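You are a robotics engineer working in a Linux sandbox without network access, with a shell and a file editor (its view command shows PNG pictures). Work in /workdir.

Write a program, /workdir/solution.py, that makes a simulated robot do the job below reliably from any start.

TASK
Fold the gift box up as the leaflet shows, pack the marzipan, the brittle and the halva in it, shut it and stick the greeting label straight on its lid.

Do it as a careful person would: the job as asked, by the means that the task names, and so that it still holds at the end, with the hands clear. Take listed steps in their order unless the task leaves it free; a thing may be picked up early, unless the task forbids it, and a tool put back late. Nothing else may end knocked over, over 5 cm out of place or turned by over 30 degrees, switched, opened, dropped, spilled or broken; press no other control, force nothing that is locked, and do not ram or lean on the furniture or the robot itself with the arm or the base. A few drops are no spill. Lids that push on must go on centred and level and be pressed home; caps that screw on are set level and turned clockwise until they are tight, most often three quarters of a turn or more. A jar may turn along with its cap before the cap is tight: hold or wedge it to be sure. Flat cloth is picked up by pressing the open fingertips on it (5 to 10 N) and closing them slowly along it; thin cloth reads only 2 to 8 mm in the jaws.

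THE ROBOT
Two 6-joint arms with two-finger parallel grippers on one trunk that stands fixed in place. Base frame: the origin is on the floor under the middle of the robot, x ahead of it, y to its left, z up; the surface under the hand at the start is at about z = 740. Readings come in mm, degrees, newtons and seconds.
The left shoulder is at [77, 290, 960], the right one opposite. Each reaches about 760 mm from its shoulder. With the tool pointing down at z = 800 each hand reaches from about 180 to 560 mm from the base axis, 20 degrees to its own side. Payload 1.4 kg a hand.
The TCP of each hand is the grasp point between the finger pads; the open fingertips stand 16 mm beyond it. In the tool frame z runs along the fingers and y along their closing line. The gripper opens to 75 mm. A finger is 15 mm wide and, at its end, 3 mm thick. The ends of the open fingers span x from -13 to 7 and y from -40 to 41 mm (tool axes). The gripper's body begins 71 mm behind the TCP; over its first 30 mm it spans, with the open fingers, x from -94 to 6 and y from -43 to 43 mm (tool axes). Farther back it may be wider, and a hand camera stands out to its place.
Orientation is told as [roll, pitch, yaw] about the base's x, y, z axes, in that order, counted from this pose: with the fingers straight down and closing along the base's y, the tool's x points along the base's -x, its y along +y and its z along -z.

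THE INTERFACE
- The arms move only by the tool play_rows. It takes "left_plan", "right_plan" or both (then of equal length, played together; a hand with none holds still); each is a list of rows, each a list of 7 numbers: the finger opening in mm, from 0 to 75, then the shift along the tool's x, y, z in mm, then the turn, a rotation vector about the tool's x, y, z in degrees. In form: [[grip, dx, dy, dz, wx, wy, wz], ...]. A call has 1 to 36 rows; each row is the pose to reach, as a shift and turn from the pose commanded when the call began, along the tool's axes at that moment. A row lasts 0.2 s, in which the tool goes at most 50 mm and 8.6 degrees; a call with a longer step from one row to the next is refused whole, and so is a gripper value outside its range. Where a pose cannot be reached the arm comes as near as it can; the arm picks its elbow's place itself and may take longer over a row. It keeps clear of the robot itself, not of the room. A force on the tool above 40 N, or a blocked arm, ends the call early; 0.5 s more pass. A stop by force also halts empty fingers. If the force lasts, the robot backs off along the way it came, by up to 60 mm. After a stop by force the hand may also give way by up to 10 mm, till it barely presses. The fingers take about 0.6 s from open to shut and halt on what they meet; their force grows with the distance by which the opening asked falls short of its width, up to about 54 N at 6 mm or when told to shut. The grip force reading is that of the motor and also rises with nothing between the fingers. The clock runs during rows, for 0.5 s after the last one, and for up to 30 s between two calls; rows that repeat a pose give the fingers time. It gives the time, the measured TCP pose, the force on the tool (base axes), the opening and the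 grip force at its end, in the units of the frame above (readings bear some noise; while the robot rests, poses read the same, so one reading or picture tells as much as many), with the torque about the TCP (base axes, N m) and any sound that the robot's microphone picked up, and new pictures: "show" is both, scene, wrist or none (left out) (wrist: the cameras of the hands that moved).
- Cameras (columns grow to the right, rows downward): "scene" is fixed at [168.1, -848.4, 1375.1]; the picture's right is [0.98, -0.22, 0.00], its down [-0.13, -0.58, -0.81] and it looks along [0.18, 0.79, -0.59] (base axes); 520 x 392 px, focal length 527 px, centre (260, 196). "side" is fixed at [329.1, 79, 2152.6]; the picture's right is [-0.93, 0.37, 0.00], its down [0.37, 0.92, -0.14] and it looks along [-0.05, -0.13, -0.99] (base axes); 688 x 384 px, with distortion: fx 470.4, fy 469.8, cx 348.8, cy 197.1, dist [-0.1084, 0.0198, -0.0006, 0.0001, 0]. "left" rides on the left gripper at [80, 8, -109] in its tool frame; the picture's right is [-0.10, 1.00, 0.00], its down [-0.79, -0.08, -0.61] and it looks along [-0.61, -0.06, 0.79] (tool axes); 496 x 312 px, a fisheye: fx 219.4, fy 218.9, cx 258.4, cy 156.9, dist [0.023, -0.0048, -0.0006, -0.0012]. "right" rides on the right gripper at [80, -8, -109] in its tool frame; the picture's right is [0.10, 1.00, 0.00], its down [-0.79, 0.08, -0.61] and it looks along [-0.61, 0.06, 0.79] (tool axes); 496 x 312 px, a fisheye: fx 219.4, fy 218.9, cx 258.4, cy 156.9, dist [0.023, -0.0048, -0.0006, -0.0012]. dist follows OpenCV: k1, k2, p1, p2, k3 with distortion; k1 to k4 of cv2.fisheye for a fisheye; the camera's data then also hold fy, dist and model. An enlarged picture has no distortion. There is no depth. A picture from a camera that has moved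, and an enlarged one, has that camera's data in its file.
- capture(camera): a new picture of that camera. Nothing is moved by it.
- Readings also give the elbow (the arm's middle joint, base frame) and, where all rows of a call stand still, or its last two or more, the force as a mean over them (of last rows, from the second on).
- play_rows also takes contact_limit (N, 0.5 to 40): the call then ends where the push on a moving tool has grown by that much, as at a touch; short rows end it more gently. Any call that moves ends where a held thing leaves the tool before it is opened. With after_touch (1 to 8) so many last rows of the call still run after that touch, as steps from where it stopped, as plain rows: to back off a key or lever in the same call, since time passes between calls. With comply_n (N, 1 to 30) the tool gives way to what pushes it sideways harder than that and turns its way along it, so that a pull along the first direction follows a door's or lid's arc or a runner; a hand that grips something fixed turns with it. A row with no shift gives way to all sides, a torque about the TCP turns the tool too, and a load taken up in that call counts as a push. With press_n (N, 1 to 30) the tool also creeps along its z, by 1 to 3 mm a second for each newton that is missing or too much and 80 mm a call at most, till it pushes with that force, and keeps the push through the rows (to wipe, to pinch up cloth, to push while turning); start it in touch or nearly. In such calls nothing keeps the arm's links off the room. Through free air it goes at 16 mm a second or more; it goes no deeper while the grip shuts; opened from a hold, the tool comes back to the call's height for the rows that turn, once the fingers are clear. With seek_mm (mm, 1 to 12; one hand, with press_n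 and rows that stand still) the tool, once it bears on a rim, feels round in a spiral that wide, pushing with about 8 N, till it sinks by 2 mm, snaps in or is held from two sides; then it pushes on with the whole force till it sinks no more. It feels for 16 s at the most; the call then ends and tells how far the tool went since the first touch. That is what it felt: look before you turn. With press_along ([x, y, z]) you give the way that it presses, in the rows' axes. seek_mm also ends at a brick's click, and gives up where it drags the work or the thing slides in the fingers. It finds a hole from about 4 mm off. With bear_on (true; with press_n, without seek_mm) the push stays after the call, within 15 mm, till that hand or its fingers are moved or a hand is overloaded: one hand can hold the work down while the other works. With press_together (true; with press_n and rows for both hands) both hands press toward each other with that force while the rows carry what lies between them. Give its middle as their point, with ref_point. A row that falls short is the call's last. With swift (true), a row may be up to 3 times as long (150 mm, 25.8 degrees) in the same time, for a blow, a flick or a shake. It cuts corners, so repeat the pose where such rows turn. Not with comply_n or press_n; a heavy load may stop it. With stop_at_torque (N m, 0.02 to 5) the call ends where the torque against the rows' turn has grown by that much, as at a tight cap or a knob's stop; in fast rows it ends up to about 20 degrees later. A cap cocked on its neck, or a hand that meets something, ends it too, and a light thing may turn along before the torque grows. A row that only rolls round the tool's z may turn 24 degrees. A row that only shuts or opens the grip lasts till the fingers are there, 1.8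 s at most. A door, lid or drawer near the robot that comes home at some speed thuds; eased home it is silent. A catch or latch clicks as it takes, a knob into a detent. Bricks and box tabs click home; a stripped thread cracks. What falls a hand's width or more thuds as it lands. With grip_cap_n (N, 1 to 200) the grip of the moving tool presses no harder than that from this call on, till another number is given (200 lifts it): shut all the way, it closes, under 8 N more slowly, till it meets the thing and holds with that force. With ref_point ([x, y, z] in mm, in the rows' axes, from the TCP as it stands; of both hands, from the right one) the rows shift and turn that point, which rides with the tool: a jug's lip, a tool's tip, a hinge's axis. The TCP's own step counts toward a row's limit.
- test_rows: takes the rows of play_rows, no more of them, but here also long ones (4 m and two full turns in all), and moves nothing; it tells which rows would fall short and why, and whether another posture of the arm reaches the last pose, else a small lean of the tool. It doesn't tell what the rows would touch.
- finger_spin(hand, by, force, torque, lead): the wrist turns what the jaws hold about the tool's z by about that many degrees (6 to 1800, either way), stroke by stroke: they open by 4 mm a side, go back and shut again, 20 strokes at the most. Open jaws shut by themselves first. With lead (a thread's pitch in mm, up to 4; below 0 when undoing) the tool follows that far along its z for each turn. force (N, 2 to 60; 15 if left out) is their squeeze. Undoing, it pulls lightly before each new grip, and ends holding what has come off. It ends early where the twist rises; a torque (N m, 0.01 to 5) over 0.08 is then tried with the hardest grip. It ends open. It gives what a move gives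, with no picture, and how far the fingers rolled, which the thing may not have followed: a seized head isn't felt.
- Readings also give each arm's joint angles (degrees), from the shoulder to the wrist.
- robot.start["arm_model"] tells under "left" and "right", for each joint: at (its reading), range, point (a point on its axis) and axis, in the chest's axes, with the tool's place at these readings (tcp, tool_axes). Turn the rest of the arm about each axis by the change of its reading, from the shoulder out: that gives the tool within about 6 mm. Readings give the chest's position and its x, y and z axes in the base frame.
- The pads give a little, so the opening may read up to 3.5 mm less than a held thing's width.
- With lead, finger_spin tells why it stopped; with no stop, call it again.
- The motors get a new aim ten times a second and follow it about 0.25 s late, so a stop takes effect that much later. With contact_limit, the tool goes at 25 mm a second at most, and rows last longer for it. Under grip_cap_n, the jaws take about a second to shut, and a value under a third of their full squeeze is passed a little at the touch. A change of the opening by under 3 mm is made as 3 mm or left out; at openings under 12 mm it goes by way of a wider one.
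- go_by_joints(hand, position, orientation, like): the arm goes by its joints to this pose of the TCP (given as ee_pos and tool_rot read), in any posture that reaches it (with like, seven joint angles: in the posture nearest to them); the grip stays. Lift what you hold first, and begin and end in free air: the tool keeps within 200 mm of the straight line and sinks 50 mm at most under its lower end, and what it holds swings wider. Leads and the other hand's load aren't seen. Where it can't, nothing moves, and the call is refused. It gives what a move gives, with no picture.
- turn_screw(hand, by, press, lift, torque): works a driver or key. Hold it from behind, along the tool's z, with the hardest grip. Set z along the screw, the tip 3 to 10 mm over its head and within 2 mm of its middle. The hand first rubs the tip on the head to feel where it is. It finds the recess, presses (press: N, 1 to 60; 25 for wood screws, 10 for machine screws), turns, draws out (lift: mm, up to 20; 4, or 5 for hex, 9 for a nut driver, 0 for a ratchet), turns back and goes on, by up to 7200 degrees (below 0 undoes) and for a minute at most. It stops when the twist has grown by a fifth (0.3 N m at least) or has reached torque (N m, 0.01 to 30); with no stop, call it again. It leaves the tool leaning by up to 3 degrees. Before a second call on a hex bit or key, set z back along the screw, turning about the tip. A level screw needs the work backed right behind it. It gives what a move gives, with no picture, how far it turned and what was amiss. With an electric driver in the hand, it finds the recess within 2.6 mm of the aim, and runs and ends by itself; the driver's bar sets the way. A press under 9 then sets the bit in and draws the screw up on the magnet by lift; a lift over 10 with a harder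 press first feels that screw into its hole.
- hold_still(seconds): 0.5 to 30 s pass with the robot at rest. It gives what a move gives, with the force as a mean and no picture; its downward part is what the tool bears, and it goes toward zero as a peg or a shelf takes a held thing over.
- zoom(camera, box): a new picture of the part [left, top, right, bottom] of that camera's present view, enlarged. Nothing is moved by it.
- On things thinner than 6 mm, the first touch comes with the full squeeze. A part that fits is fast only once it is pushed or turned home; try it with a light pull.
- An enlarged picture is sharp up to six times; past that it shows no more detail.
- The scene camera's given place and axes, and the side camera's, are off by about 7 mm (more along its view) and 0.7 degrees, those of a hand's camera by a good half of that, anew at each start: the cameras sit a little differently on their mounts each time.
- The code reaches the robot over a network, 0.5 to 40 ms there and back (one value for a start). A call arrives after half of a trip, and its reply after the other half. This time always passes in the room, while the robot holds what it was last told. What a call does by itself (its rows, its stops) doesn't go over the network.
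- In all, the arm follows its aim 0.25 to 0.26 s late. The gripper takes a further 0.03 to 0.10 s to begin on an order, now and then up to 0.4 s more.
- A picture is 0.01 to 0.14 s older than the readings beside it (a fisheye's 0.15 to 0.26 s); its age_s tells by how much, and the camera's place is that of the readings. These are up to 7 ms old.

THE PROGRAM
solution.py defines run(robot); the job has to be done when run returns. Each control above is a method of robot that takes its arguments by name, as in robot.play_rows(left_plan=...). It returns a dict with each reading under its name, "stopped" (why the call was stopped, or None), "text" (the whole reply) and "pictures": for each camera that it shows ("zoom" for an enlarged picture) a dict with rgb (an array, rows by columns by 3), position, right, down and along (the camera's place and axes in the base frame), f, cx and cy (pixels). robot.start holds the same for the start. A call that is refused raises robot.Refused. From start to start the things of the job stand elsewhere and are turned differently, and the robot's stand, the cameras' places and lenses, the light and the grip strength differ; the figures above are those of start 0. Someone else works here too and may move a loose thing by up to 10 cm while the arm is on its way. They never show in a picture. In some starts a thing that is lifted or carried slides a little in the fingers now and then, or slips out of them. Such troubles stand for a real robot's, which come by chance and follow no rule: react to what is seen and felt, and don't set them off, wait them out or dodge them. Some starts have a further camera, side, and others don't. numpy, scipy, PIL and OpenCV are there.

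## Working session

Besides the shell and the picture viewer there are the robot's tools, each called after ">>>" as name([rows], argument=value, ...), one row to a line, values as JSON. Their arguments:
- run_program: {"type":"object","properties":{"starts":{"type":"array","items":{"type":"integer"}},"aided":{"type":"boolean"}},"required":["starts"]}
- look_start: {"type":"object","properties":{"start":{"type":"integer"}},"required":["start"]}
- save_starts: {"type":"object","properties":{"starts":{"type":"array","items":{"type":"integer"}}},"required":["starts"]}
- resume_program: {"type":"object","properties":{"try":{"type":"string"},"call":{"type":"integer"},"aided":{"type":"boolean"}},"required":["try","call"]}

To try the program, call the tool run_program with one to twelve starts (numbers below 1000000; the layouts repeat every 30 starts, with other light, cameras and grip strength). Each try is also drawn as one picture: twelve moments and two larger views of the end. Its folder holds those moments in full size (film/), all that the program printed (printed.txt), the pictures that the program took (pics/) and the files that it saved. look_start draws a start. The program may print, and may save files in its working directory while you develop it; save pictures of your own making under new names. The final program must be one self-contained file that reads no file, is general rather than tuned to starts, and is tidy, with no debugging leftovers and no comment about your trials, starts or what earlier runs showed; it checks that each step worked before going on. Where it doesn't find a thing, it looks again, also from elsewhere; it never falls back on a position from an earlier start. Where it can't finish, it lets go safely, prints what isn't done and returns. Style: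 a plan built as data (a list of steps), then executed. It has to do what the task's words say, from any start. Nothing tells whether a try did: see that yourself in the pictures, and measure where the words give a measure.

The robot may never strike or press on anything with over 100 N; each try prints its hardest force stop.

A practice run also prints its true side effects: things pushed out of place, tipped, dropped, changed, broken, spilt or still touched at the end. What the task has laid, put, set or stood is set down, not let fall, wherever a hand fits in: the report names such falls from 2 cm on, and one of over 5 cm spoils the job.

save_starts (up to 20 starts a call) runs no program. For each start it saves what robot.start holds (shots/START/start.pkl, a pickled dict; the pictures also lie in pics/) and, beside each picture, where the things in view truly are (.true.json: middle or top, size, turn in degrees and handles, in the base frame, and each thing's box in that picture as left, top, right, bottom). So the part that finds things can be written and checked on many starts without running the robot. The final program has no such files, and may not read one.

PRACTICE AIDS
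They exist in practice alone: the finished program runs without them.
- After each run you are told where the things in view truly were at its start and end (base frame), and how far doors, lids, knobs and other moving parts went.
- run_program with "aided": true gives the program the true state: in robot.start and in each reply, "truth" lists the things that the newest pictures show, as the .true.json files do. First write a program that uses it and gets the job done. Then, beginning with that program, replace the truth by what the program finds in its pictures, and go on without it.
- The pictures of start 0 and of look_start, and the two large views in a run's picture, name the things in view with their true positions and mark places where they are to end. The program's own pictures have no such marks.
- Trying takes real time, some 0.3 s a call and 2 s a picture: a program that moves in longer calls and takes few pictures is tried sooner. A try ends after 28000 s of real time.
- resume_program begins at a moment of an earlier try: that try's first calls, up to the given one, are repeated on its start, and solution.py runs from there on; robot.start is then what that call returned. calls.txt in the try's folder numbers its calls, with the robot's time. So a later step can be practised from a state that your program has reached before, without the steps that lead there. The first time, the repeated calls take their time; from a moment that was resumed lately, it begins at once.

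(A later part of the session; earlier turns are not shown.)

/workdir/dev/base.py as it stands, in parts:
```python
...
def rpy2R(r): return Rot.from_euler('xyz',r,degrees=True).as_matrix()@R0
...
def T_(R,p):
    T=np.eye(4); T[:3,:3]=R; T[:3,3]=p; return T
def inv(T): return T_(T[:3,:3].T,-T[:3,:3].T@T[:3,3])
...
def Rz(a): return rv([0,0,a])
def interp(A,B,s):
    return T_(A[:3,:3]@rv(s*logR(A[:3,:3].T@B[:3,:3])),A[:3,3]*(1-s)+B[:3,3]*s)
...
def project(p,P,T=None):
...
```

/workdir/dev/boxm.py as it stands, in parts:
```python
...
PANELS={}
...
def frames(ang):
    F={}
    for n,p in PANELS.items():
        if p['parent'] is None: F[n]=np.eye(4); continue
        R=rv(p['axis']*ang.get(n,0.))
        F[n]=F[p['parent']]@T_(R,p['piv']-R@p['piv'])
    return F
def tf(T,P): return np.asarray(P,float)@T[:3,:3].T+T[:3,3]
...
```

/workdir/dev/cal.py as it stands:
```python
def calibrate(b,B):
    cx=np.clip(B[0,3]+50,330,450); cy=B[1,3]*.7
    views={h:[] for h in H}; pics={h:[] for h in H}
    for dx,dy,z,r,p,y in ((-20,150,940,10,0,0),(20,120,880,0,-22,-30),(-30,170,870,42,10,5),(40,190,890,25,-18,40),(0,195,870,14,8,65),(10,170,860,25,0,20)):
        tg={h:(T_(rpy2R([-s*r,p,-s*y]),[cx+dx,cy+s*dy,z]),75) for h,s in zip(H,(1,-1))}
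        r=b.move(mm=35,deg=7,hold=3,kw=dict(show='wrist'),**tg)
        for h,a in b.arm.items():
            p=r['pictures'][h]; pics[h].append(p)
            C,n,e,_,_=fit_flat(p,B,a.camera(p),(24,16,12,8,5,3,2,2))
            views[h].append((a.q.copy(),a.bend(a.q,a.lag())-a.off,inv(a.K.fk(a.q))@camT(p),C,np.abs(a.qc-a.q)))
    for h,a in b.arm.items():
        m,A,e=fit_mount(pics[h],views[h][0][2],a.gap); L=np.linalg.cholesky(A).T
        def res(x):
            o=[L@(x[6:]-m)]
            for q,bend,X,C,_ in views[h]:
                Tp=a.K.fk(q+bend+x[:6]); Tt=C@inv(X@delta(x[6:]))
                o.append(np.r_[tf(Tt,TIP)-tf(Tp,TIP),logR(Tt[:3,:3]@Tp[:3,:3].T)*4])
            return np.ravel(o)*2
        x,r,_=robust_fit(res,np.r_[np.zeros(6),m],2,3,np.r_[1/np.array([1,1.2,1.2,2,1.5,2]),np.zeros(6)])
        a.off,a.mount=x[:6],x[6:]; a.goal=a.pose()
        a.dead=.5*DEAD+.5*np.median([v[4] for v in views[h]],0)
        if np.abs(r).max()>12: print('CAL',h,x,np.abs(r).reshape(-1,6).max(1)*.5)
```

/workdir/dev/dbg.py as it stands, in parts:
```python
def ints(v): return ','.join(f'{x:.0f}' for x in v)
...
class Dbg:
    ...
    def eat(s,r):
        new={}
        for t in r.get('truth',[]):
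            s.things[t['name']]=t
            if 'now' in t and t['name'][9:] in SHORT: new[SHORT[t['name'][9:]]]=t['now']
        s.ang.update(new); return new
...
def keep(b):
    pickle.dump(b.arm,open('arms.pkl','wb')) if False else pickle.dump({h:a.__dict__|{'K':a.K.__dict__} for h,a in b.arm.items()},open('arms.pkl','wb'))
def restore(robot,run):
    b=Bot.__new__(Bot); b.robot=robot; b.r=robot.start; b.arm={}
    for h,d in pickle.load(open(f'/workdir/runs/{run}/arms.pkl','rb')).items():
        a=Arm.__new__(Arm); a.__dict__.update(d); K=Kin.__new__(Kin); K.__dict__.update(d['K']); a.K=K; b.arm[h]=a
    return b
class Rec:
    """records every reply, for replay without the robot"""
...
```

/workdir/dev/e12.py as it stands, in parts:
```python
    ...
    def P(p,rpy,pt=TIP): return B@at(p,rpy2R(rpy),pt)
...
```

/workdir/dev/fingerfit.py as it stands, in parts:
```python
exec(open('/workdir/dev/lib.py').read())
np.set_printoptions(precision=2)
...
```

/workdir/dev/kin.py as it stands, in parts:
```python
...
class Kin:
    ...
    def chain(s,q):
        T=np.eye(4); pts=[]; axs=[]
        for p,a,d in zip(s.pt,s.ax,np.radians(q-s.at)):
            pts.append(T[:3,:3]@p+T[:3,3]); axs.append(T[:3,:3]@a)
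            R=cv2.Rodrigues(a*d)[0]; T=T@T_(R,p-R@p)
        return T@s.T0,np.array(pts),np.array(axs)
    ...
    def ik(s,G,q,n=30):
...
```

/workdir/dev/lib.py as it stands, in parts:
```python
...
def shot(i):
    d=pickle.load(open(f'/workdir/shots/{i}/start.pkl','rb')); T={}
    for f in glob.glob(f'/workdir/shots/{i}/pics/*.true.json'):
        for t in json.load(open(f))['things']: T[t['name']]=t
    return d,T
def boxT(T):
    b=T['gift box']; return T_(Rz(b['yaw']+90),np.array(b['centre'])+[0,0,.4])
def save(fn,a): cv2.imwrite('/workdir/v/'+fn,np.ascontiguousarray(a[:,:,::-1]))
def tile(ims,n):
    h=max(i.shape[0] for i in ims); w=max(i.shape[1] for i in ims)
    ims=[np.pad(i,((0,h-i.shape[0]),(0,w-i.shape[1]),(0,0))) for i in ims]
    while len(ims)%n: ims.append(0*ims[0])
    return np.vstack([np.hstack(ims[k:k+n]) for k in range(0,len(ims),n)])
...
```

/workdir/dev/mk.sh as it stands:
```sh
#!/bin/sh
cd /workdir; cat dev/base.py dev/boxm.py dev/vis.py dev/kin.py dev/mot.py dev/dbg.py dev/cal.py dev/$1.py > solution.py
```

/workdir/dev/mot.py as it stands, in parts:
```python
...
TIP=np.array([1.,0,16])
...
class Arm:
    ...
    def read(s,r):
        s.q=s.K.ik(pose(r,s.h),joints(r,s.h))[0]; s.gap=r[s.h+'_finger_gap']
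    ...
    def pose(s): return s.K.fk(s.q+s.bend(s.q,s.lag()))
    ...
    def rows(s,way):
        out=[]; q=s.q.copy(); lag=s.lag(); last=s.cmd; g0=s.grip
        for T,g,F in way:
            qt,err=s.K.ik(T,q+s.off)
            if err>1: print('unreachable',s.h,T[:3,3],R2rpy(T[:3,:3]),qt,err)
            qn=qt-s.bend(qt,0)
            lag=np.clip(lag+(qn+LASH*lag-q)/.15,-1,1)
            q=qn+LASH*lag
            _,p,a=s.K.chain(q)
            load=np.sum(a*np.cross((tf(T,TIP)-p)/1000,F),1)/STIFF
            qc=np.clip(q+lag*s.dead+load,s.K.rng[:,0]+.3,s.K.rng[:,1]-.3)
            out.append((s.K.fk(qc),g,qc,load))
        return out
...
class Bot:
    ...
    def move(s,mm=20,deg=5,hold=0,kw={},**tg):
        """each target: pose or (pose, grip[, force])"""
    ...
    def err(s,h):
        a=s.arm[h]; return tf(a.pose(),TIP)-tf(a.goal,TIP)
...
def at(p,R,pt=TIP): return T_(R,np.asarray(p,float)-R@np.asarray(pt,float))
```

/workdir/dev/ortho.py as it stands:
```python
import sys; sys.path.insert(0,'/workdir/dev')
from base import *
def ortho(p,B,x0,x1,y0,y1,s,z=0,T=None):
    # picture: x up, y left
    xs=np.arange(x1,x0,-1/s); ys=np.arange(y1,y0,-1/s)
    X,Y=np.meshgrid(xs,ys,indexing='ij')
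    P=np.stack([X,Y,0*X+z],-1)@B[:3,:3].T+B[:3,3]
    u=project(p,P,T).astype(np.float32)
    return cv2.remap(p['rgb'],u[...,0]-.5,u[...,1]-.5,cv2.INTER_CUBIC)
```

>>> run_program(starts=[37,46,49,55], aided=true)

```text
start 37: the program ran to its end; ended at 68 s after 30 calls; force stops 0; side effects: none; picture: runs/028_start37/film.png
truly, at the start (base frame, mm): gift box middle [317.0, -31.0, 741.0], turned -97.0 degrees; marzipan middle [570.0, 432.0, 757.0], turned 165.0 degrees; gift box inside top [321.0, -31.0, 743.0], turned -97.0 degrees; brittle middle [555.0, 351.0, 756.0], turned 169.0 degrees; halva middle [539.0, 271.0, 757.0], turned 173.0 degrees; greeting label middle [469.0, -362.0, 815.0], turned -106.0 degrees; gift box front wall middle [225.0, -19.0, 741.0], turned to 0.0 degrees (shut 90.0, open 0.0); gift box right front ear middle [211.0, -140.0, 741.0], turned to -0.0 degrees (shut 90.0, open 0.0); gift box right outer wall middle [301.0, -160.0, 741.0], turned to 0.0 degrees (shut 90.0, open 0.0); gift box right wall top middle [296.0, -194.0, 741.0], turned to 0.0 degrees (shut 90.0, open 0.0); gift box back wall middle [410.0, -43.0, 741.0], turned to -0.0 degrees (shut 90.0, open 0.0); gift box left front ear middle [242.0, 102.0, 741.0], turned to -0.0 degrees (shut 90.0, open 0.0); gift box right back ear middle [393.0, -164.0, 741.0], turned to 0.0 degrees (shut 90.0, open 0.0); gift box left outer wall middle [334.0, 98.0, 741.0], turned to 0.0 degrees (shut 90.0, open 0.0); gift box right inner wall middle [292.0, -228.0, 741.0], turned to 0.0 degrees (shut 90.0, open 0.0); gift box left wall top middle [339.0, 133.0, 741.0], turned to 0.0 degrees (shut 90.0, open 0.0)
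truly, at the end (base frame, mm): gift box middle [337.0, 8.0, 742.0], turned -100.0 degrees; marzipan middle [570.0, 432.0, 757.0], turned 165.0 degrees; gift box inside top [341.0, 7.0, 743.0], turned -100.0 degrees; brittle middle [555.0, 351.0, 756.0], turned 169.0 degrees; halva middle [539.0, 271.0, 757.0], turned 173.0 degrees; greeting label middle [469.0, -362.0, 815.0], turned -106.0 degrees; gift box right inner wall middle [304.0, -181.0, 762.0], turned to 31.9 degrees (shut 90.0, open 0.0); gift box left inner wall middle [371.0, 202.0, 754.0], turned to 2.4 degrees (shut 90.0, open 0.0); gift box left wall top middle [366.0, 170.0, 743.0], turned to 16.9 degrees (shut 90.0, open 0.0); gift box left outer wall middle [360.0, 136.0, 741.0], turned to -0.0 degrees (shut 90.0, open 0.0); gift box right wall top middle [309.0, -154.0, 742.0], turned to 6.9 degrees (shut 90.0, open 0.0); gift box left front ear middle [268.0, 144.0, 742.0], turned to 0.3 degrees (shut 90.0, open 0.0); gift box left back ear middle [448.0, 110.0, 755.0], turned to 28.8 degrees (shut 90.0, open 0.0); gift box right outer wall middle [315.0, -120.0, 742.0], turned to -0.0 degrees (shut 90.0, open 0.0); gift box right back ear middle [407.0, -124.0, 756.0], turned to 30.6 degrees (shut 90.0, open 0.0); gift box right front ear middle [226.0, -97.0, 742.0], turned to 0.1 degrees (shut 90.0, open 0.0)
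truly, parts that move: gift box front wall turns from 90 (shut) to 0 (open) degrees: 0 at the start, 0 to 0 on the way, 0 at the end; gift box right front ear turns from 90 (shut) to 0 (open) degrees: -0 at the start, -0 to 0.1 on the way, 0.1 at the end; gift box right outer wall turns from 90 (shut) to 0 (open) degrees: 0 at the start, 0 to 0 on the way, -0 at the end; gift box right wall top turns from 90 (shut) to 0 (open) degrees: 0 at the start, 0 to 7 on the way, 6.9 at the end; gift box back wall turns from 90 (shut) to 0 (open) degrees: -0 at the start, -0 to -0 on the way, 0 at the end; gift box left front ear turns from 90 (shut) to 0 (open) degrees: -0 at the start, -0 to 0.3 on the way, 0.3 at the end; gift box right back ear turns from 90 (shut) to 0 (open) degrees: 0 at the start, 0 to 42.2 on the way, 30.6 at the end; gift box left outer wall turns from 90 (shut) to 0 (open) degrees: 0 at the start, 0 to 0 on the way, -0 at the end
held 42/43/0 [42.2, 43.0, 0.0] 85,133,42 86,-135,39
rel 31/29/0 [31.3, 29.4, 0.0] 88,154,87 90,-149,88
held -0/7/33/17/2 [-0.0, 7.0, 32.7, 16.9, 2.4] 2,172,32 0,-175,31
rel -0/7/32/17/2 [-0.0, 6.9, 31.9, 16.9, 2.4] 3,230,89 3,-226,90

start 46: the program ran to its end; ended at 67 s after 30 calls; force stops 0; side effects: none; picture: runs/028_start46/film.png
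truly, at the start (base frame, mm): gift box middle [360.0, -109.0, 741.0], turned -98.0 degrees; marzipan middle [457.0, 222.0, 757.0], turned -10.0 degrees; gift box inside top [364.0, -110.0, 743.0], turned -98.0 degrees; brittle middle [465.0, 304.0, 756.0], turned -6.0 degrees; halva middle [473.0, 385.0, 757.0], turned -2.0 degrees; greeting label middle [468.0, -413.0, 815.0], turned -117.0 degrees; gift box front wall middle [268.0, -97.0, 741.0], turned to 0.0 degrees (shut 90.0, open 0.0); gift box left inner wall middle [387.0, 88.0, 741.0], turned to 0.0 degrees (shut 90.0, open 0.0); gift box right front ear middle [252.0, -218.0, 741.0], turned to -0.0 degrees (shut 90.0, open 0.0); gift box right outer wall middle [342.0, -238.0, 741.0], turned to 0.0 degrees (shut 90.0, open 0.0); gift box left front ear middle [285.0, 24.0, 741.0], turned to -0.0 degrees (shut 90.0, open 0.0); gift box back wall middle [452.0, -122.0, 741.0], turned to -0.0 degrees (shut 90.0, open 0.0); gift box left wall top middle [382.0, 54.0, 741.0], turned to 0.0 degrees (shut 90.0, open 0.0); gift box left outer wall middle [377.0, 19.0, 741.0], turned to 0.0 degrees (shut 90.0, open 0.0); gift box right wall top middle [337.0, -273.0, 741.0], turned to 0.0 degrees (shut 90.0, open 0.0); gift box right back ear middle [434.0, -243.0, 741.0], turned to 0.0 degrees (shut 90.0, open 0.0)
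truly, at the end (base frame, mm): gift box middle [357.0, -128.0, 741.0], turned -93.0 degrees; marzipan middle [457.0, 222.0, 757.0], turned -10.0 degrees; gift box inside top [361.0, -129.0, 743.0], turned -93.0 degrees; brittle middle [465.0, 304.0, 756.0], turned -6.0 degrees; halva middle [473.0, 385.0, 757.0], turned -2.0 degrees; greeting label middle [468.0, -413.0, 815.0], turned -117.0 degrees; gift box left inner wall middle [367.0, 68.0, 755.0], turned to 1.8 degrees (shut 90.0, open 0.0); gift box right inner wall middle [347.0, -324.0, 756.0], turned to 18.2 degrees (shut 90.0, open 0.0); gift box left wall top middle [366.0, 36.0, 743.0], turned to 18.2 degrees (shut 90.0, open 0.0); gift box right wall top middle [348.0, -293.0, 742.0], turned to 7.6 degrees (shut 90.0, open 0.0); gift box left outer wall middle [364.0, 1.0, 742.0], turned to 0.4 degrees (shut 90.0, open 0.0); gift box right outer wall middle [350.0, -258.0, 742.0], turned to 0.1 degrees (shut 90.0, open 0.0); gift box left back ear middle [455.0, -13.0, 750.0], turned to 18.9 degrees (shut 90.0, open 0.0); gift box right back ear middle [442.0, -253.0, 753.0], turned to 24.4 degrees (shut 90.0, open 0.0); gift box right front ear middle [259.0, -246.0, 742.0], turned to 0.2 degrees (shut 90.0, open 0.0); gift box left front ear middle [272.0, -1.0, 742.0], turned to 0.0 degrees (shut 90.0, open 0.0)
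truly, parts that move: gift box front wall turns from 90 (shut) to 0 (open) degrees: 0 at the start, 0 to 0 on the way, 0 at the end; gift box left inner wall turns from 90 (shut) to 0 (open) degrees: 0 at the start, 0 to 8.2 on the way, 1.8 at the end; gift box right front ear turns from 90 (shut) to 0 (open) degrees: -0 at the start, -0 to 0.3 on the way, 0.2 at the end; gift box right outer wall turns from 90 (shut) to 0 (open) degrees: 0 at the start, -0.1 to 0.1 on the way, 0.1 at the end; gift box left front ear turns from 90 (shut) to 0 (open) degrees: -0 at the start, -0 to -0 on the way, 0 at the end; gift box back wall turns from 90 (shut) to 0 (open) degrees: -0 at the start, -0 to -0 on the way, 0 at the end; gift box left wall top turns from 90 (shut) to 0 (open) degrees: 0 at the start, -0.1 to 30.6 on the way, 18.2 at the end; gift box left outer wall turns from 90 (shut) to 0 (open) degrees: 0 at the start, 0 to 0.4 on the way, 0.4 at the end
1.1 86.4 26.1] 4.457950741289154
unreachable left [462.9  -9.1 769.7] [-4.  0. -8.] [34.1 87.3  8.1 82.5 86.4 26.2] 5.791403893788349
unreachable left [462.7 -10.3 774.5] [-4.  0. -8.] [34.2 87.4  6.9 83.6 86.4 26.4] 7.2119062586622285
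unreachable left [462.3 -13.7 781.1] [-4.  0. -8.] [34.6 86.4  7.4 84.1 86.4 26.7] 11.225512924955547
unreachable left [461.8 -17.1 787.7] [-4.  0. -8.] [34.9 84.9  9.  84.  86.4 27. ] 16.1031428406936
unreachable left [461.1 -22.1 793.1] [-4.  0. -8.] [35.4 84.   9.7 84.2 86.4 27.5] 21.962667655105385
unreachable left [460.4 -27.  798.6] [-4.  0. -8.] [35.8 83.5  9.7 84.6 86.5 27.9] 25.154559188439674
unreachable left [459.5 -33.2 802.6] [-4.  0. -8.] [36.4 83.1  9.7 84.8 86.5 28.5] 28.605949354951747
unreachable left [458.6 -39.4 806.6] [-4.  0. -8.] [37.  82.7  9.7 85.  86.5 29.1] 32.13070588868876
unreachable left [457.9 -44.7 804. ] [-4.  0. -8.] [37.4 83.   9.7 84.6 86.5 29.6] 34.2203852186218
unreachable left [457.2 -50.  801.4] [-4.  0. -8.] [37.9 83.3  9.6 84.2 86.5 30.1] 36.35770835084186
unreachable left [456.4 -55.3 798.8] [-4.  0. -8.] [38.4 83.6  9.6 83.8 86.5 30.6] 38.54024205021582
unreachable left [456.1 -57.7 793.2] [-4.  0. -8.] [38.6 84.3  9.6 83.1 86.6 30.8] 38.92803075107721
unreachable left [455.7 -60.2 787.5] [-4.  0. -8.] [38.8 84.9  9.5 82.5 86.6 31. ] 39.372446799268324
unreachable left [455.7 -60.2 787.5] [-4.  0. -8.] [38.8 85.   9.4 82.6 86.6 31. ] 39.30058575903964
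held 24/16/-0 [24.5, 15.5, -0.0] 59,113,13 87,-99,28
unreachable left [457.6 -46.9 790.3] [-4.  0. -8.] [37.6 76.  27.  74.3 86.5 29.8] 27.600471628706956
unreachable left [459.5 -33.6 793.2] [-4.  0. -8.] [36.4 75.6 27.  74.9 86.5 28.6] 21.630210723908554
unreachable left [461.3 -20.3 796. ] [-4.  0. -8.] [35.2 75.2 27.  75.5 86.4 27.3] 15.908041806483217
unreachable left [463.2  -6.9 798.8] [-4.  0. -8.] [33.9 76.1 24.5 77.2 86.4 26. ] 8.75361113996494
unreachable left [463.2  -6.9 811.4] [-4.  0. -8.] [33.9 72.4 29.2 75.9 86.4 26.1] 10.345815042846018
unreachable left [463.2  -6.9 824. ] [-4.  0. -8.] [33.9 69.9 31.3 75.9 86.4 26.1] 12.396387020455341
unreachable left [463.2  -6.9 836.5] [-4.  0. -8.] [33.9 68.7 31.3 77.  86.4 26.1] 17.367525022210764
unreachable left [463.2  -6.9 849.1] [-4.  0. -8.] [33.9 67.3 31.2 77.5 86.4 26.1] 23.14566158809424
rel 24/19/0 [24.5, 18.8, 0.0] 70,160,77 88,-154,88
held -0/11/35/31/8 [-0.1, 10.7, 35.1, 30.6, 8.2] -1,208,42 2,-207,45
rel 0/8/18/18/2 [0.1, 7.6, 18.2, 18.2, 1.8] 1,229,88 2,-228,90

start 49: the program ran to its end; ended at 66 s after 30 calls; force stops 0; side effects: none; picture: runs/028_start49/film.png
truly, at the start (base frame, mm): gift box middle [258.0, 31.0, 741.0], turned -86.0 degrees; marzipan middle [436.0, 293.0, 757.0], turned 13.0 degrees; gift box inside top [262.0, 32.0, 743.0], turned -86.0 degrees; brittle middle [412.0, 371.0, 756.0], turned 17.0 degrees; halva middle [388.0, 450.0, 757.0], turned 21.0 degrees; greeting label middle [415.0, -344.0, 815.0], turned -117.0 degrees; gift box back wall middle [351.0, 38.0, 741.0], turned to -0.0 degrees (shut 90.0, open 0.0); gift box right outer wall middle [267.0, -98.0, 741.0], turned to 0.0 degrees (shut 90.0, open 0.0); gift box front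 wall middle [166.0, 25.0, 741.0], turned to 0.0 degrees (shut 90.0, open 0.0); gift box right back ear middle [358.0, -85.0, 741.0], turned to 0.0 degrees (shut 90.0, open 0.0); gift box left inner wall middle [245.0, 230.0, 741.0], turned to 0.0 degrees (shut 90.0, open 0.0); gift box right wall top middle [269.0, -133.0, 741.0], turned to 0.0 degrees (shut 90.0, open 0.0); gift box right front ear middle [175.0, -97.0, 741.0], turned to 0.0 degrees (shut 90.0, open 0.0); gift box left wall top middle [247.0, 196.0, 741.0], turned to 0.0 degrees (shut 90.0, open 0.0); gift box left outer wall middle [250.0, 161.0, 741.0], turned to 0.0 degrees (shut 90.0, open 0.0); gift box right inner wall middle [271.0, -167.0, 741.0], turned to 0.0 degrees (shut 90.0, open 0.0)
truly, at the end (base frame, mm): gift box middle [264.0, 48.0, 742.0], turned -87.0 degrees; marzipan middle [436.0, 293.0, 757.0], turned 13.0 degrees; gift box inside top [268.0, 49.0, 743.0], turned -87.0 degrees; brittle middle [412.0, 371.0, 756.0], turned 17.0 degrees; halva middle [388.0, 450.0, 757.0], turned 21.0 degrees; greeting label middle [415.0, -344.0, 815.0], turned -117.0 degrees; gift box right inner wall middle [274.0, -145.0, 760.0], turned to 27.6 degrees (shut 90.0, open 0.0); gift box left inner wall middle [253.0, 242.0, 760.0], turned to 28.7 degrees (shut 90.0, open 0.0); gift box left wall top middle [255.0, 213.0, 742.0], turned to 5.3 degrees (shut 90.0, open 0.0); gift box right wall top middle [273.0, -116.0, 742.0], turned to 6.5 degrees (shut 90.0, open 0.0); gift box left outer wall middle [257.0, 178.0, 742.0], turned to -0.0 degrees (shut 90.0, open 0.0); gift box right outer wall middle [271.0, -81.0, 742.0], turned to -0.0 degrees (shut 90.0, open 0.0); gift box left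 back ear middle [349.0, 172.0, 755.0], turned to 30.4 degrees (shut 90.0, open 0.0); gift box left front ear middle [166.0, 166.0, 742.0], turned to 0.0 degrees (shut 90.0, open 0.0); gift box right back ear middle [362.0, -65.0, 755.0], turned to 30.4 degrees (shut 90.0, open 0.0); gift box right front ear middle [179.0, -79.0, 742.0], turned to 0.1 degrees (shut 90.0, open 0.0)
truly, parts that move: gift box back wall turns from 90 (shut) to 0 (open) degrees: -0 at the start, -0 to -0 on the way, 0 at the end; gift box right outer wall turns from 90 (shut) to 0 (open) degrees: 0 at the start, -0.2 to 0 on the way, -0 at the end; gift box front wall turns from 90 (shut) to 0 (open) degrees: 0 at the start, 0 to 0 on the way, 0 at the end; gift box right back ear turns from 90 (shut) to 0 (open) degrees: 0 at the start, 0 to 56.7 on the way, 30.4 at the end; gift box left inner wall turns from 90 (shut) to 0 (open) degrees: 0 at the start, 0 to 47.9 on the way, 28.7 at the end; gift box right wall top turns from 90 (shut) to 0 (open) degrees: 0 at the start, 0 to 6.5 on the way, 6.5 at the end; gift box right front ear turns from 90 (shut) to 0 (open) degrees: 0 at the start, 0 to 0.1 on the way, 0.1 at the end; gift box left wall top turns from 90 (shut) to 0 (open) degrees: 0 at the start, 0 to 5.3 on the way, 5.3 at the end
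STOP stopped in row 15 (left hand): the arm was blocked (hand on something outside); the commanded pose is now the measured one
held 56/55/-0 [56.3, 54.7, -0.0] 86,128,50 86,-121,48
rel 31/31/0 [30.6, 30.6, 0.0] 86,146,91 87,-145,89
SHORT left  row 7 (row 7: the arm would meet the robot's body; short by 3.0 mm and 0.0 degrees)
held -0/5/45/5/46 [-0.2, 5.3, 44.9, 4.6, 46.2] 1,201,49 2,-202,48
rel -0/6/28/5/29 [-0.0, 6.5, 27.6, 5.3, 28.7] 3,222,94 2,-219,92

start 55: the program ran to its end; ended at 69 s after 30 calls; force stops 0; side effects: none; picture: runs/028_start55/film.png
truly, at the start (base frame, mm): gift box middle [353.0, -28.0, 741.0], turned -98.0 degrees; marzipan middle [530.0, 301.0, 757.0], turned -23.0 degrees; gift box inside top [357.0, -29.0, 743.0], turned -98.0 degrees; brittle middle [557.0, 378.0, 756.0], turned -19.0 degrees; halva middle [584.0, 456.0, 757.0], turned -15.0 degrees; greeting label middle [479.0, -349.0, 815.0], turned -63.0 degrees; gift box front wall middle [261.0, -15.0, 741.0], turned to 0.0 degrees (shut 90.0, open 0.0); gift box right front ear middle [245.0, -137.0, 741.0], turned to -0.0 degrees (shut 90.0, open 0.0); gift box right outer wall middle [335.0, -157.0, 741.0], turned to 0.0 degrees (shut 90.0, open 0.0); gift box right wall top middle [330.0, -191.0, 741.0], turned to 0.0 degrees (shut 90.0, open 0.0); gift box left front ear middle [279.0, 106.0, 741.0], turned to -0.0 degrees (shut 90.0, open 0.0); gift box back wall middle [445.0, -41.0, 741.0], turned to -0.0 degrees (shut 90.0, open 0.0); gift box right inner wall middle [326.0, -225.0, 741.0], turned to 0.0 degrees (shut 90.0, open 0.0); gift box left outer wall middle [371.0, 101.0, 741.0], turned to 0.0 degrees (shut 90.0, open 0.0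); gift box right back ear middle [427.0, -162.0, 741.0], turned to 0.0 degrees (shut 90.0, open 0.0); gift box left wall top middle [375.0, 135.0, 741.0], turned to 0.0 degrees (shut 90.0, open 0.0)
truly, at the end (base frame, mm): gift box middle [364.0, -21.0, 742.0], turned -99.0 degrees; marzipan middle [530.0, 301.0, 757.0], turned -23.0 degrees; gift box inside top [368.0, -21.0, 743.0], turned -99.0 degrees; brittle middle [557.0, 378.0, 756.0], turned -19.0 degrees; halva middle [584.0, 456.0, 757.0], turned -15.0 degrees; greeting label middle [479.0, -349.0, 815.0], turned -63.0 degrees; gift box right inner wall middle [334.0, -217.0, 746.0], turned to 3.1 degrees (shut 90.0, open 0.0); gift box left inner wall middle [394.0, 176.0, 742.0], turned to -1.6 degrees (shut 90.0, open 0.0); gift box left wall top middle [389.0, 142.0, 742.0], turned to 2.3 degrees (shut 90.0, open 0.0); gift box right wall top middle [340.0, -184.0, 742.0], turned to 4.4 degrees (shut 90.0, open 0.0); gift box left outer wall middle [384.0, 108.0, 742.0], turned to -0.1 degrees (shut 90.0, open 0.0); gift box right outer wall middle [345.0, -149.0, 742.0], turned to -0.0 degrees (shut 90.0, open 0.0); gift box left front ear middle [292.0, 114.0, 742.0], turned to 0.0 degrees (shut 90.0, open 0.0); gift box left back ear middle [473.0, 82.0, 756.0], turned to 31.4 degrees (shut 90.0, open 0.0); gift box right back ear middle [437.0, -152.0, 755.0], turned to 29.9 degrees (shut 90.0, open 0.0); gift box right front ear middle [255.0, -128.0, 742.0], turned to 0.0 degrees (shut 90.0, open 0.0)
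truly, parts that move: gift box front wall turns from 90 (shut) to 0 (open) degrees: 0 at the start, 0 to 0 on the way, 0 at the end; gift box right front ear turns from 90 (shut) to 0 (open) degrees: -0 at the start, -0 to -0 on the way, 0 at the end; gift box right outer wall turns from 90 (shut) to 0 (open) degrees: 0 at the start, 0 to 0 on the way, -0 at the end; gift box right wall top turns from 90 (shut) to 0 (open) degrees: 0 at the start, 0 to 4.4 on the way, 4.4 at the end; gift box left front ear turns from 90 (shut) to 0 (open) degrees: -0 at the start, -0 to -0 on the way, 0 at the end; gift box back wall turns from 90 (shut) to 0 (open) degrees: -0 at the start, -0 to -0 on the way, 0 at the end; gift box right inner wall turns from 90 (shut) to 0 (open) degrees: 0 at the start, 0 to 3.1 on the way, 3.1 at the end; gift box left outer wall turns from 90 (shut) to 0 (open) degrees: 0 at the start, -0.1 to 0 on the way, -0.1 at the end
held 30/32/0 [29.9, 32.2, 0.0] 88,100,31 85,-100,27
rel 30/31/0 [29.9, 31.4, 0.0] 89,152,86 88,-153,87
held -0/4/3/2/-2 [-0.0, 4.4, 3.1, 2.3, -1.6] -2,170,30 -1,-169,31
rel -0/4/3/2/-2 [-0.0, 4.4, 3.1, 2.3, -1.6] 2,228,88 1,-228,88
```

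```bash
cd /workdir; cat > dev/plan.py <<'E'
exec(open('/workdir/dev/lib.py').read())
ims=[]
for i in range(30):
    d,T=shot(i); B=boxT(T); s=.27
    cam=d['pictures'].get('side') or d['pictures']['scene']
    a=ortho(cam,T_(np.eye(3),[0,0,740]),50,850,-580,560,s)
    a=(255*(a/255.)**.7).astype(np.uint8)
    def uv(P): P=np.atleast_2d(P); return np.c_[(560-P[:,1])*s,(850-P[:,0])*s]
    for n,q in PANELS.items(): cv2.polylines(a,[uv(tf(B,np.c_[q['poly'],0*q['poly'][:,0]])).astype(np.int32)],True,(255,0,255))
    def rect(c,yaw,l,w,col): cv2.polylines(a,[uv(np.array(c[:2])+np.array([[l,w],[l,-w],[-l,-w],[-l,w]])/2@Rz(yaw)[:2,:2].T).astype(np.int32)],True,col)
    for n in ('marzipan','brittle','halva'):
        if n in T: rect(T[n]['centre'],T[n]['yaw'],*T[n]['size'][:2],(255,255,0))
    if 'greeting label' in T:
        t=T['greeting label']; y=t['yaw']+90; rect(t['centre'],y,85,60,(255,255,255)); rect(np.array(t['centre'])+Rz(y)@[40,0,0],y,120,118,(255,0,0))
    cv2.circle(a,tuple(int(v) for v in uv([400,0,0])[0]),2,(0,255,255),-1)
    cv2.putText(a,str(i),(3,14),0,.5,(255,255,0),1); ims.append(a)
save('a.png',tile(ims,6))
E
python3 dev/plan.py
```

```text
(no output)
```

View /workdir/v/a.png

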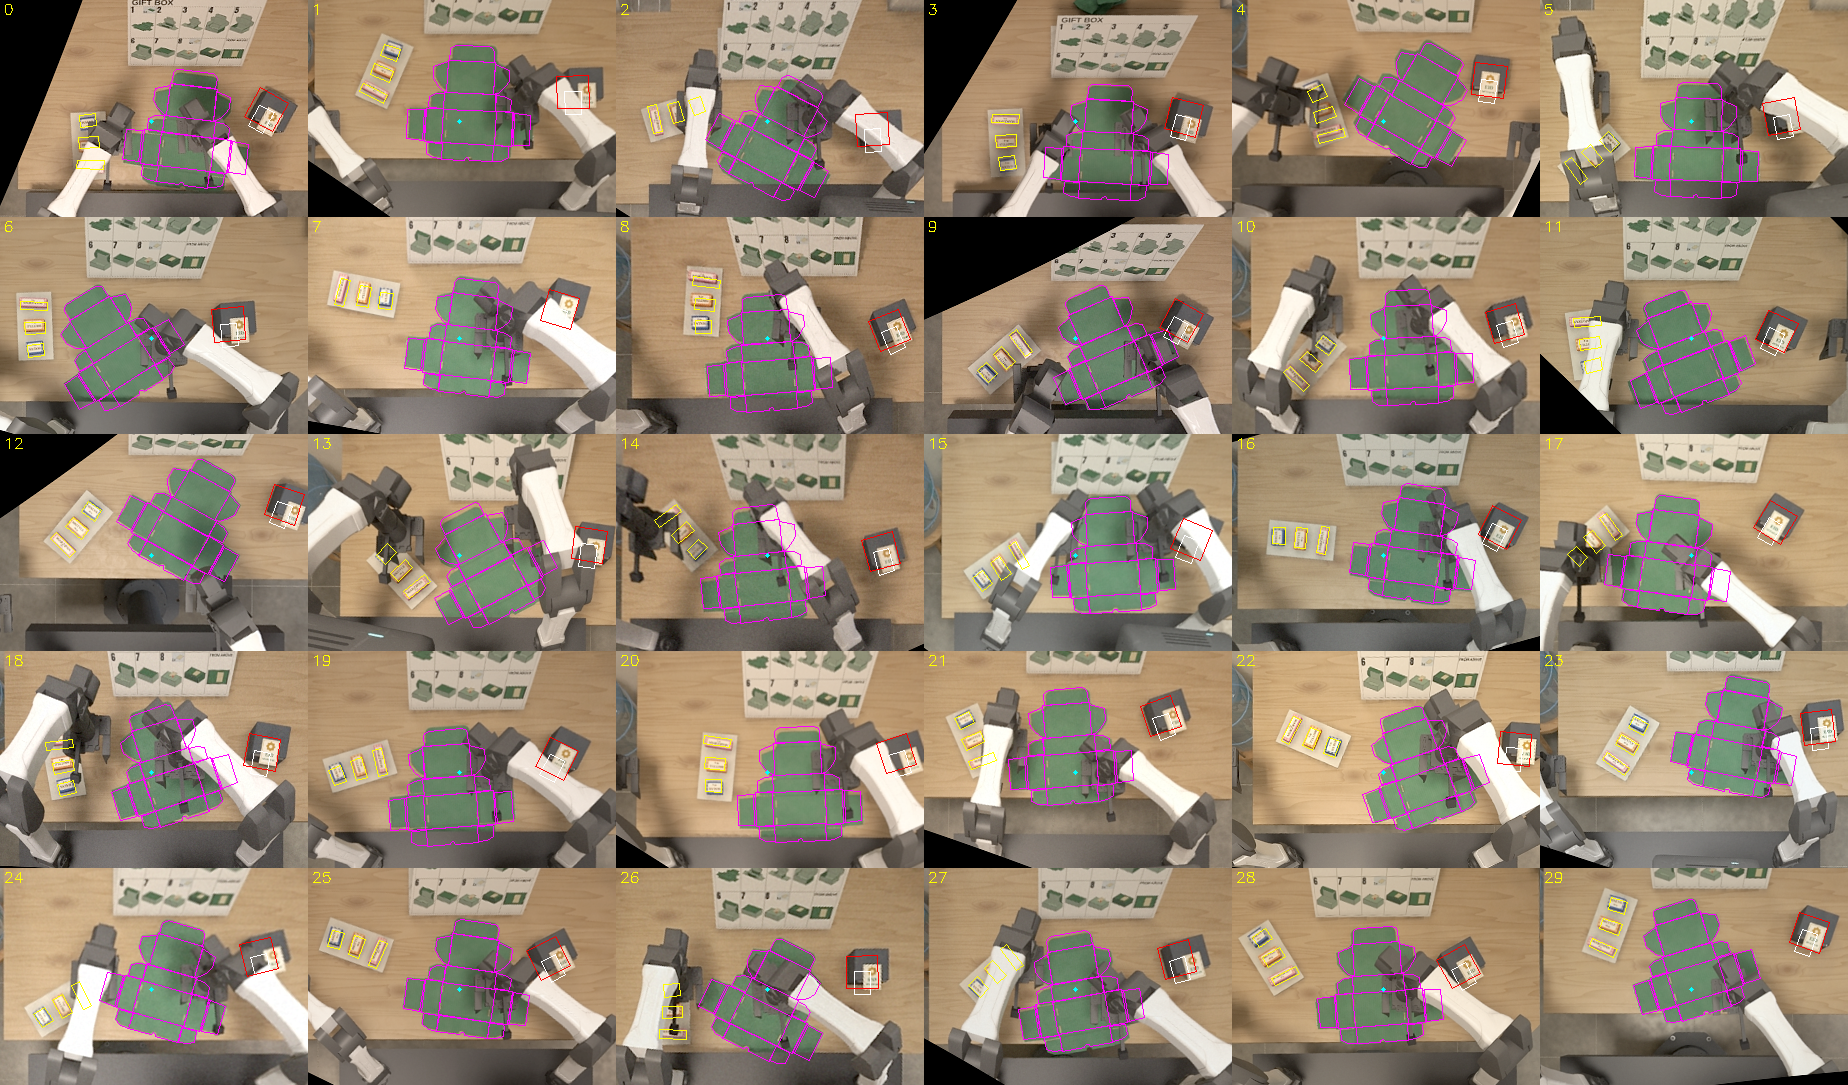

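```bash
cd /workdir; cat > dev/geo.py <<'E'
exec(open('/workdir/dev/lib.py').read())
_d,_=shot(7); KIN={h:Kin(_d['arm_model'][h]) for h in H}; SG=dict(left=1,right=-1)
def _plate():
    zs=np.array([15,11,6,0,-7,-15,-22,-30,-40,-50,-60]); xe=np.interp(-zs,[-15,-6,15,30,40,43,60],[-4,-14,-35,-55,-75,-94,-94]); th=np.interp(-zs,[-15,0,12,30,50,60],[3,5.3,7.6,15,24,24]); o=[]
    for z,x0,t in zip(zs,xe,th):
        for x in np.linspace(x0,6,max(2,int((6-x0)/9)+1)):
            o+=[(x,0,z),(x,max(3,t*np.interp(x,[x0,6],[.25,1])),z)]
    return np.array(o)
PL=_plate()
def _box(a,b,s=12):
    g=np.meshgrid(*[np.linspace(p,q,max(2,int((q-p)/s)+1)) for p,q in zip(a,b)],indexing='ij'); P=np.stack(g,-1).reshape(-1,3)
    return P[((P==a)|(P==b)).any(1)]
RAIL=_box([-94,-43,-90],[6,43,-66]); MOTOR=np.array([(-44.5+29*np.cos(a),29*np.sin(a),z) for a in np.arange(0,6.2,.5) for z in np.arange(-195,-89,15)])
CAM=np.vstack([_box([76,-20,-135],[104,20,-107]),np.linspace([-15,0,-130],[80,0,-122],9)])
_S=np.random.RandomState(0).randn(40,3); _S/=np.linalg.norm(_S,axis=1)[:,None]
def parts(h,T,gap,q=None):
    o={'f+':tf(T,PL+[0,gap/2,0]),'f-':tf(T,(PL+[0,gap/2,0])*[1,-1,1]),'rail':tf(T,RAIL),'motor':tf(T,MOTOR),'cam':tf(T,CAM)}
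    if q is not None:
        _,p,a=KIN[h].chain(q)
        o['wrist']=np.vstack([c+33*_S for c in (p[4],p[4]-20*a[4],p[3],(p[3]+p[4])/2)])
        o['arm']=np.vstack([c+30*_S for c in np.linspace(p[3],p[2],6)])
    return o
def reach(h,T,q=None):
    K=KIN[h]; q,e=K.ik(T,[30,50,60,60,90,30] if q is None else q,60)
    return q,e,np.minimum(q-K.rng[:,0],K.rng[:,1]-q)[2:].min()
def pdist(P,poly):
    a=poly; d=np.roll(poly,-1,0)-a; r=P[:,None,:2]-a
    t=np.clip((r*d).sum(2)/(d*d).sum(1),0,1); e=np.linalg.norm(r-t[...,None]*d,axis=2).min(1)
    ins=((d[:,0]*r[...,1]-d[:,1]*r[...,0])>=-1e-6).all(1)
    return np.hypot(np.where(ins,0,e),P[:,2])-1.5
HULL={n:cv2.convexHull(p['poly'].astype(np.float32),clockwise=False)[:,0].astype(float) for n,p in PANELS.items()}
def clear(pp,B,ang,skip=(),lim=12):
    F=frames(ang); o={}
    for k,P in pp.items():
        o[k,'table']=P[:,2].min()-740
        for n in PANELS:
            o[k,n]=pdist(tf(inv(B@F[n]),P),HULL[n]).min()
    return {f'{k}/{n}':round(v) for (k,n),v in o.items() if v<lim and not any(n.startswith(s) and k[0]=='f' for s in skip)}
def hh(p1,p2):
    from scipy.spatial import cKDTree
    return min((round(cKDTree(a).query(b)[0].min()),k,n) for k,a in p1.items() for n,b in p2.items())
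def BX(x,y=0,yaw=0): return T_(Rz(yaw),[x,y,741.5])
def frame(z,x):
    z=np.array(z,float); z/=np.linalg.norm(z); x=np.array(x,float); x=x-z*(x@z); x/=np.linalg.norm(x); return np.stack([x,np.cross(z,x),z],1)
E
cat > /tmp/t1.py <<'E'
exec(open('/workdir/dev/geo.py').read())
def eargrip(wall,s,a,e,g,r=35,hh_=42,flip=1):
    n='ear'+wall[0].upper()+('L' if s>0 else 'R'); sx=1 if wall=='back' else -1
    F=frames({wall:a,n:e})[n]; u=np.array([0,s,0.]); v=np.array([sx,0,0.]); g=np.radians(g)
    R=frame(-(np.cos(g)*u+np.sin(g)*v),flip*(np.sin(g)*u-np.cos(g)*v))
    return F@at([sx*(61.6+hh_),s*(95+r),0],R,[1,0,15]),{wall:a,n:e}
for wall,xs,seq in (('front',(330,370),[(0,90,30,-1),(60,90,30,-1),(60,45,33,1),(90,0,33,1),(120,0,33,1),(140,0,33,1),(140,0,33,-1),(140,0,60,-1)]),('back',(260,350,420),[(0,90,0,1),(0,60,15,1),(55,90,0,1),(55,90,33,1),(70,45,33,1),(90,0,33,1),(140,0,33,1)])):
  for x in xs:
    for yaw in ((0,25) if wall=='front' else (0,)):
      print(wall,x,yaw)
      for a,e,g,fl in seq:
        B=BX(x,0,yaw); T,ang=eargrip(wall,-1,a,e,g,flip=fl); q,er,m=reach('right',B@T)
        print('  ',a,e,g,fl,q.round(),round(er),clear(parts('right',B@T,3,q),B,ang,('ear',),6) if x==xs[0] and yaw==0 else '')
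E
python3 /tmp/t1.py
```

```text
front 330 0
   0 90 30 -1 [ 61.   7. 147.  10. 116.  57.] 0 {}
   60 90 30 -1 [31. 50. 86. 71. 75. 27.] 0 {}
   60 45 33 1 [  22.   11.  142.   27.   50. -118.] 24 {}
   90 0 33 1 [ 12.  13. 154.  -5.  35. -69.] 0 {}
   120 0 33 1 [  8.  37. 122.  39.  30. -76.] 0 {}
   140 0 33 1 [  7.  56.  99.  67.  28. -80.] 0 {'cam/table': 0}
   140 0 33 -1 [ -1.  61. 111.  59.  34.  88.] 0 {'f+/table': -6, 'f+/innerR': -1, 'f-/table': 1, 'f-/innerR': 5, 'rail/table': -27, 'rail/innerR': 0, 'wrist/table': -11}
   140 0 60 -1 [ 7. 57. 98. 72. 55. 95.] 0 {}
front 330 25
   0 90 30 -1 [ 41.   4. 153.  -6.  98.  14.] 0 
   60 90 30 -1 [33. 62. 62. 85. 86.  7.] 0 
   60 45 33 1 [  17.   30.  113.   60.   56. -118.] 202 
   90 0 33 1 [   7.   38.  112.   55.   37. -118.] 12 
   120 0 33 1 [  11.   62.   75.   88.   42. -108.] 0 
   140 0 33 1 [  12.   92.   12.   88.   43. -100.] 332 
   140 0 33 -1 [ 4. 83. 56. 88. 51. 73.] 112 
   140 0 60 -1 [12. 90. 20. 88. 70. 81.] 277 
front 370 0
   0 90 30 -1 [ 53.  11. 143.   7. 114.  49.] 0 
   60 90 30 -1 [28. 58. 71. 78. 76. 25.] 0 
   60 45 33 1 [  19.   18.  132.   32.   50. -118.] 44 
   90 0 33 1 [ 10.  19. 144.   2.  34. -73.] 0 
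   120 0 33 1 [  7.  42. 110.  47.  30. -78.] 0 
   140 0 33 1 [  6.  62.  85.  76.  28. -82.] 0 
   140 0 33 -1 [-1. 65. 99. 67. 34. 89.] 0 
   140 0 60 -1 [ 6. 64. 83. 81. 55. 95.] 0 
front 370 25
   0 90 30 -1 [ 35.  10. 146.  -6.  95.   9.] 0 
   60 90 30 -1 [30. 76. 34. 88. 87.  5.] 100 
   60 45 33 1 [  15.   37.  101.   66.   57. -118.] 212 
   90 0 33 1 [   6.   44.   99.   62.   37. -118.] 18 
   120 0 33 1 [  10.   72.   53.   88.   42. -109.] 99 
   140 0 33 1 [  11.   96.    2.   88.   44. -101.] 263 
   140 0 33 -1 [  4. 104.   5.  88.  51.  74.] 255 
   140 0 60 -1 [11. 98.  2. 88. 71. 81.] 218 
back 260 0
   0 90 0 1 [30. 40. 95. 45. 90. 30.] 0 {}
   0 60 15 1 [15. 48. 92. 48. 58.  9.] 0 {}
   55 90 0 1 [ 57.  13. 152. -23. 133.  41.] 0 {}
   55 90 33 1 [ 42.  16. 127.  20. 104.  39.] 0 {}
   70 45 33 1 [ 23.   8. 155. -21.  66.  -7.] 0 {}
   90 0 33 1 [  9.  21. 141.   4.  34. -73.] 0 {'f+/wingR': 0, 'f-/wingR': 0}
   140 0 33 1 [ 18.  68. 175. -88.  48. -74.] 286 {'f+/wingR': 0, 'f-/wingR': 0, 'cam/table': 0}
back 350 0
   0 90 0 1 [25. 57. 63. 60. 90. 25.] 0 
   0 60 15 1 [12. 69. 51. 70. 58.  5.] 0 
   55 90 0 1 [ 42.  22. 140. -29. 124.  28.] 0 
   55 90 33 1 [ 33.  29. 109.  24. 102.  31.] 0 
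   70 45 33 1 [ 16.  22. 134. -11.  62. -12.] 0 
   90 0 33 1 [  7.  34. 116.  19.  34. -77.] 0 
   140 0 33 1 [ 11.  47. 160. -85.  42. -79.] 0 
back 420 0
   0 90 0 1 [22. 84. 10. 86. 90. 22.] 26 
   0 60 15 1 [11. 81. 27. 77. 58.  4.] 50 
   55 90 0 1 [ 35.  30. 127. -27. 118.  22.] 0 
   55 90 33 1 [ 28.  40.  90.  30. 100.  26.] 0 
   70 45 33 1 [ 14.  32. 115.  -2.  61. -15.] 0 
   90 0 33 1 [  6.  46.  94.  31.  33. -80.] 0 
   140 0 33 1 [  8.  45. 144. -66.  40. -81.] 0 
```

```bash
cd /workdir; cat >> dev/dbg.py <<'E'
def frame(z,x):
    z=np.array(z,float); z/=np.linalg.norm(z); x=np.array(x,float); x=x-z*(x@z); x/=np.linalg.norm(x); return np.stack([x,np.cross(z,x),z],1)
S=dict(left=1,right=-1); LR=dict(left='L',right='R')
def look(d,name,N,cams=('scene',),size=240,at=(20,0,60)):
    new={}; pics=[]
    for c in cams:
        if c in H: r=d.b.robot.capture(camera=c); pics.append(r['pictures'][c])
        else:
            p=d.__dict__.setdefault('cams',{}).get(c) or d.b.robot.capture(camera=c)['pictures'][c]; d.cams[c]=p
            m=tf(d.B(),at); u=project(p,m); w=size*p['f']/np.linalg.norm(m-p['position']); hh,ww=p['rgb'].shape[:2]
            r=d.b.robot.zoom(camera=c,box=[int(v) for v in (max(0,u[0]-w),max(0,u[1]-w*.7),min(ww,u[0]+w),min(hh,u[1]+w*.7))]); pics.append(r['pictures']['zoom'])
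        new.update(d.eat(r))
    t=d.things['gift box']
    print(f"#{len(d.log)} {name}",ints((*t['centre'],t['yaw']+90,t['tilt'])),' '.join(f'{n}={new[n]:.0f}' for n in N if n in new),*[f"e{ints(d.b.err(h))} g{d.b.arm[h].gap:.0f}" for h in H])
    d.log.append((name,pics,dict(d.ang),d.B(),{h:(a.pose(),a.gap,a.q) for h,a in d.b.arm.items()})); pickle.dump(d.log,open('log.pkl','wb'))
E
sed -i "s/            if err>1: print('unreachable',s.h,T\[:3,3\],R2rpy(T\[:3,:3\]),qt,err)/            if err>5 and not warned: warned=1; print('unreachable',s.h,T[:3,3],R2rpy(T[:3,:3]),qt,err)/; s/out=\[\]; q=s.q.copy(); lag=s.lag()/warned=0; out=[]; q=s.q.copy(); lag=s.lag()/" dev/mot.py
cat > dev/e13.py <<'E'
def run(robot):
    robot=Rec(robot); b=restore(robot,'016_start7'); d=Dbg(b); d.eat(robot.capture(camera='scene')); B=d.B()
    def P(p,rpy,pt=TIP): return B@at(p,rpy2R(rpy),pt)
    def W(f): return B[:3,:3]@f
    G=75; N=['back','lid','earBL','earBR','wingR']; C=('scene','left')
    def both(x,way,th=4,pitch=-10,g=G,**k):
        b.move(**k,**{h:[(P([x,s*y,z],[-s*th,pitch,0],[1,s*g/2,15]),g,W([0,-s*f,-fz])) for y,z,f,fz in way] for h,s in S.items()})
    x=90; y0=95; L=56.8; F=10; e=y0+L
    def arc(a,dz): return y0+L*np.cos(np.radians(a)),L*np.sin(np.radians(a))-dz
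    both(x,[(e+12,60,0,0)],mm=35)
    both(x,[(e+12,15,0,0),(e+12,-1.5,0,0),(e+12,-1.5,0,3)],mm=15)
    both(x,[(e,-1.5,0,3),(e,-1.5,F,3),(e,-1.5,F,1)],mm=5,hold=1)
    both(x,[(*arc(a,4),f,0) for a,f in ((5,F),(10,F),(20,8),(30,6),(40,4))],mm=8,hold=10); look(d,'s1',N,C)
    both(x,[(*arc(40,4),0,0),(e+10,30,0,0),(e+10,4,0,0)],mm=10,hold=1); look(d,'rel',N,C); B=d.B()
    both(x,[(*arc(a,16),0,0) for a in (22,30,40,50,60,70,80,88)],mm=8,hold=2); look(d,'s2',N,C)
    def grip(h,B,a,e,g,r=35,v=34):
        s=S[h]; n='earB'+LR[h]; u=np.array([0,s,0.]); w=np.array([1,0,0.]); g=np.radians(g)
        return B@frames({'back':a,n:e})[n]@at([61.6+v,s*(95+r),0],frame(-(np.cos(g)*u+np.sin(g)*w),np.sin(g)*u-np.cos(g)*w),[1,0,15])
    b.move(mm=10,hold=3,**{h:(grip(h,B,0,86,-10,r=40,v=28),4) for h in H})
    b.move(hold=2,**{h:(grip(h,B,0,86,-10,r=40,v=28),0) for h in H}); look(d,'grip',N,C)
    B=T_(np.eye(3),[0,0,-3])@B
    b.move(mm=10,hold=2,**{h:[grip(h,B,a,86,-10,r=40,v=28) for a in (10,20,30,40,45)] for h in H}); look(d,'45',N,C)
    for h in H:
        b.move(mm=10,**{h:[(grip(h,B,45,86,-10,r=40,v=28),16),(grip(h,B,45,86,33,r=38,v=40),16)]}); b.move(hold=2,**{h:(grip(h,B,45,86,33,r=38,v=40),0)})
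    look(d,'regrip',N,C)
    B1=T_(np.eye(3),[370,-20,738.5])
    def go(seq,**k): b.move(mm=12,**k,**{h:[grip(h,interp(B,B1,t),a,e,33,r=38,v=40) for t,a,e in seq] for h in H})
    go([(0,55,75),(0,65,60),(.2,75,45),(.5,85,20),(.8,90,0),(1,95,-10)],hold=2); look(d,'95',N,C)
    go([(1,110,-15),(1,125,-15),(1,140,-15)],hold=2); look(d,'140',N,C)
    robot.hold_still(seconds=6)
    go([(1,125,-15),(1,110,-15),(1,88,-25)],hold=2); look(d,'back',N,C)
    keep(b)
E
dev/mk.sh e13
```

```text
(no output)
```

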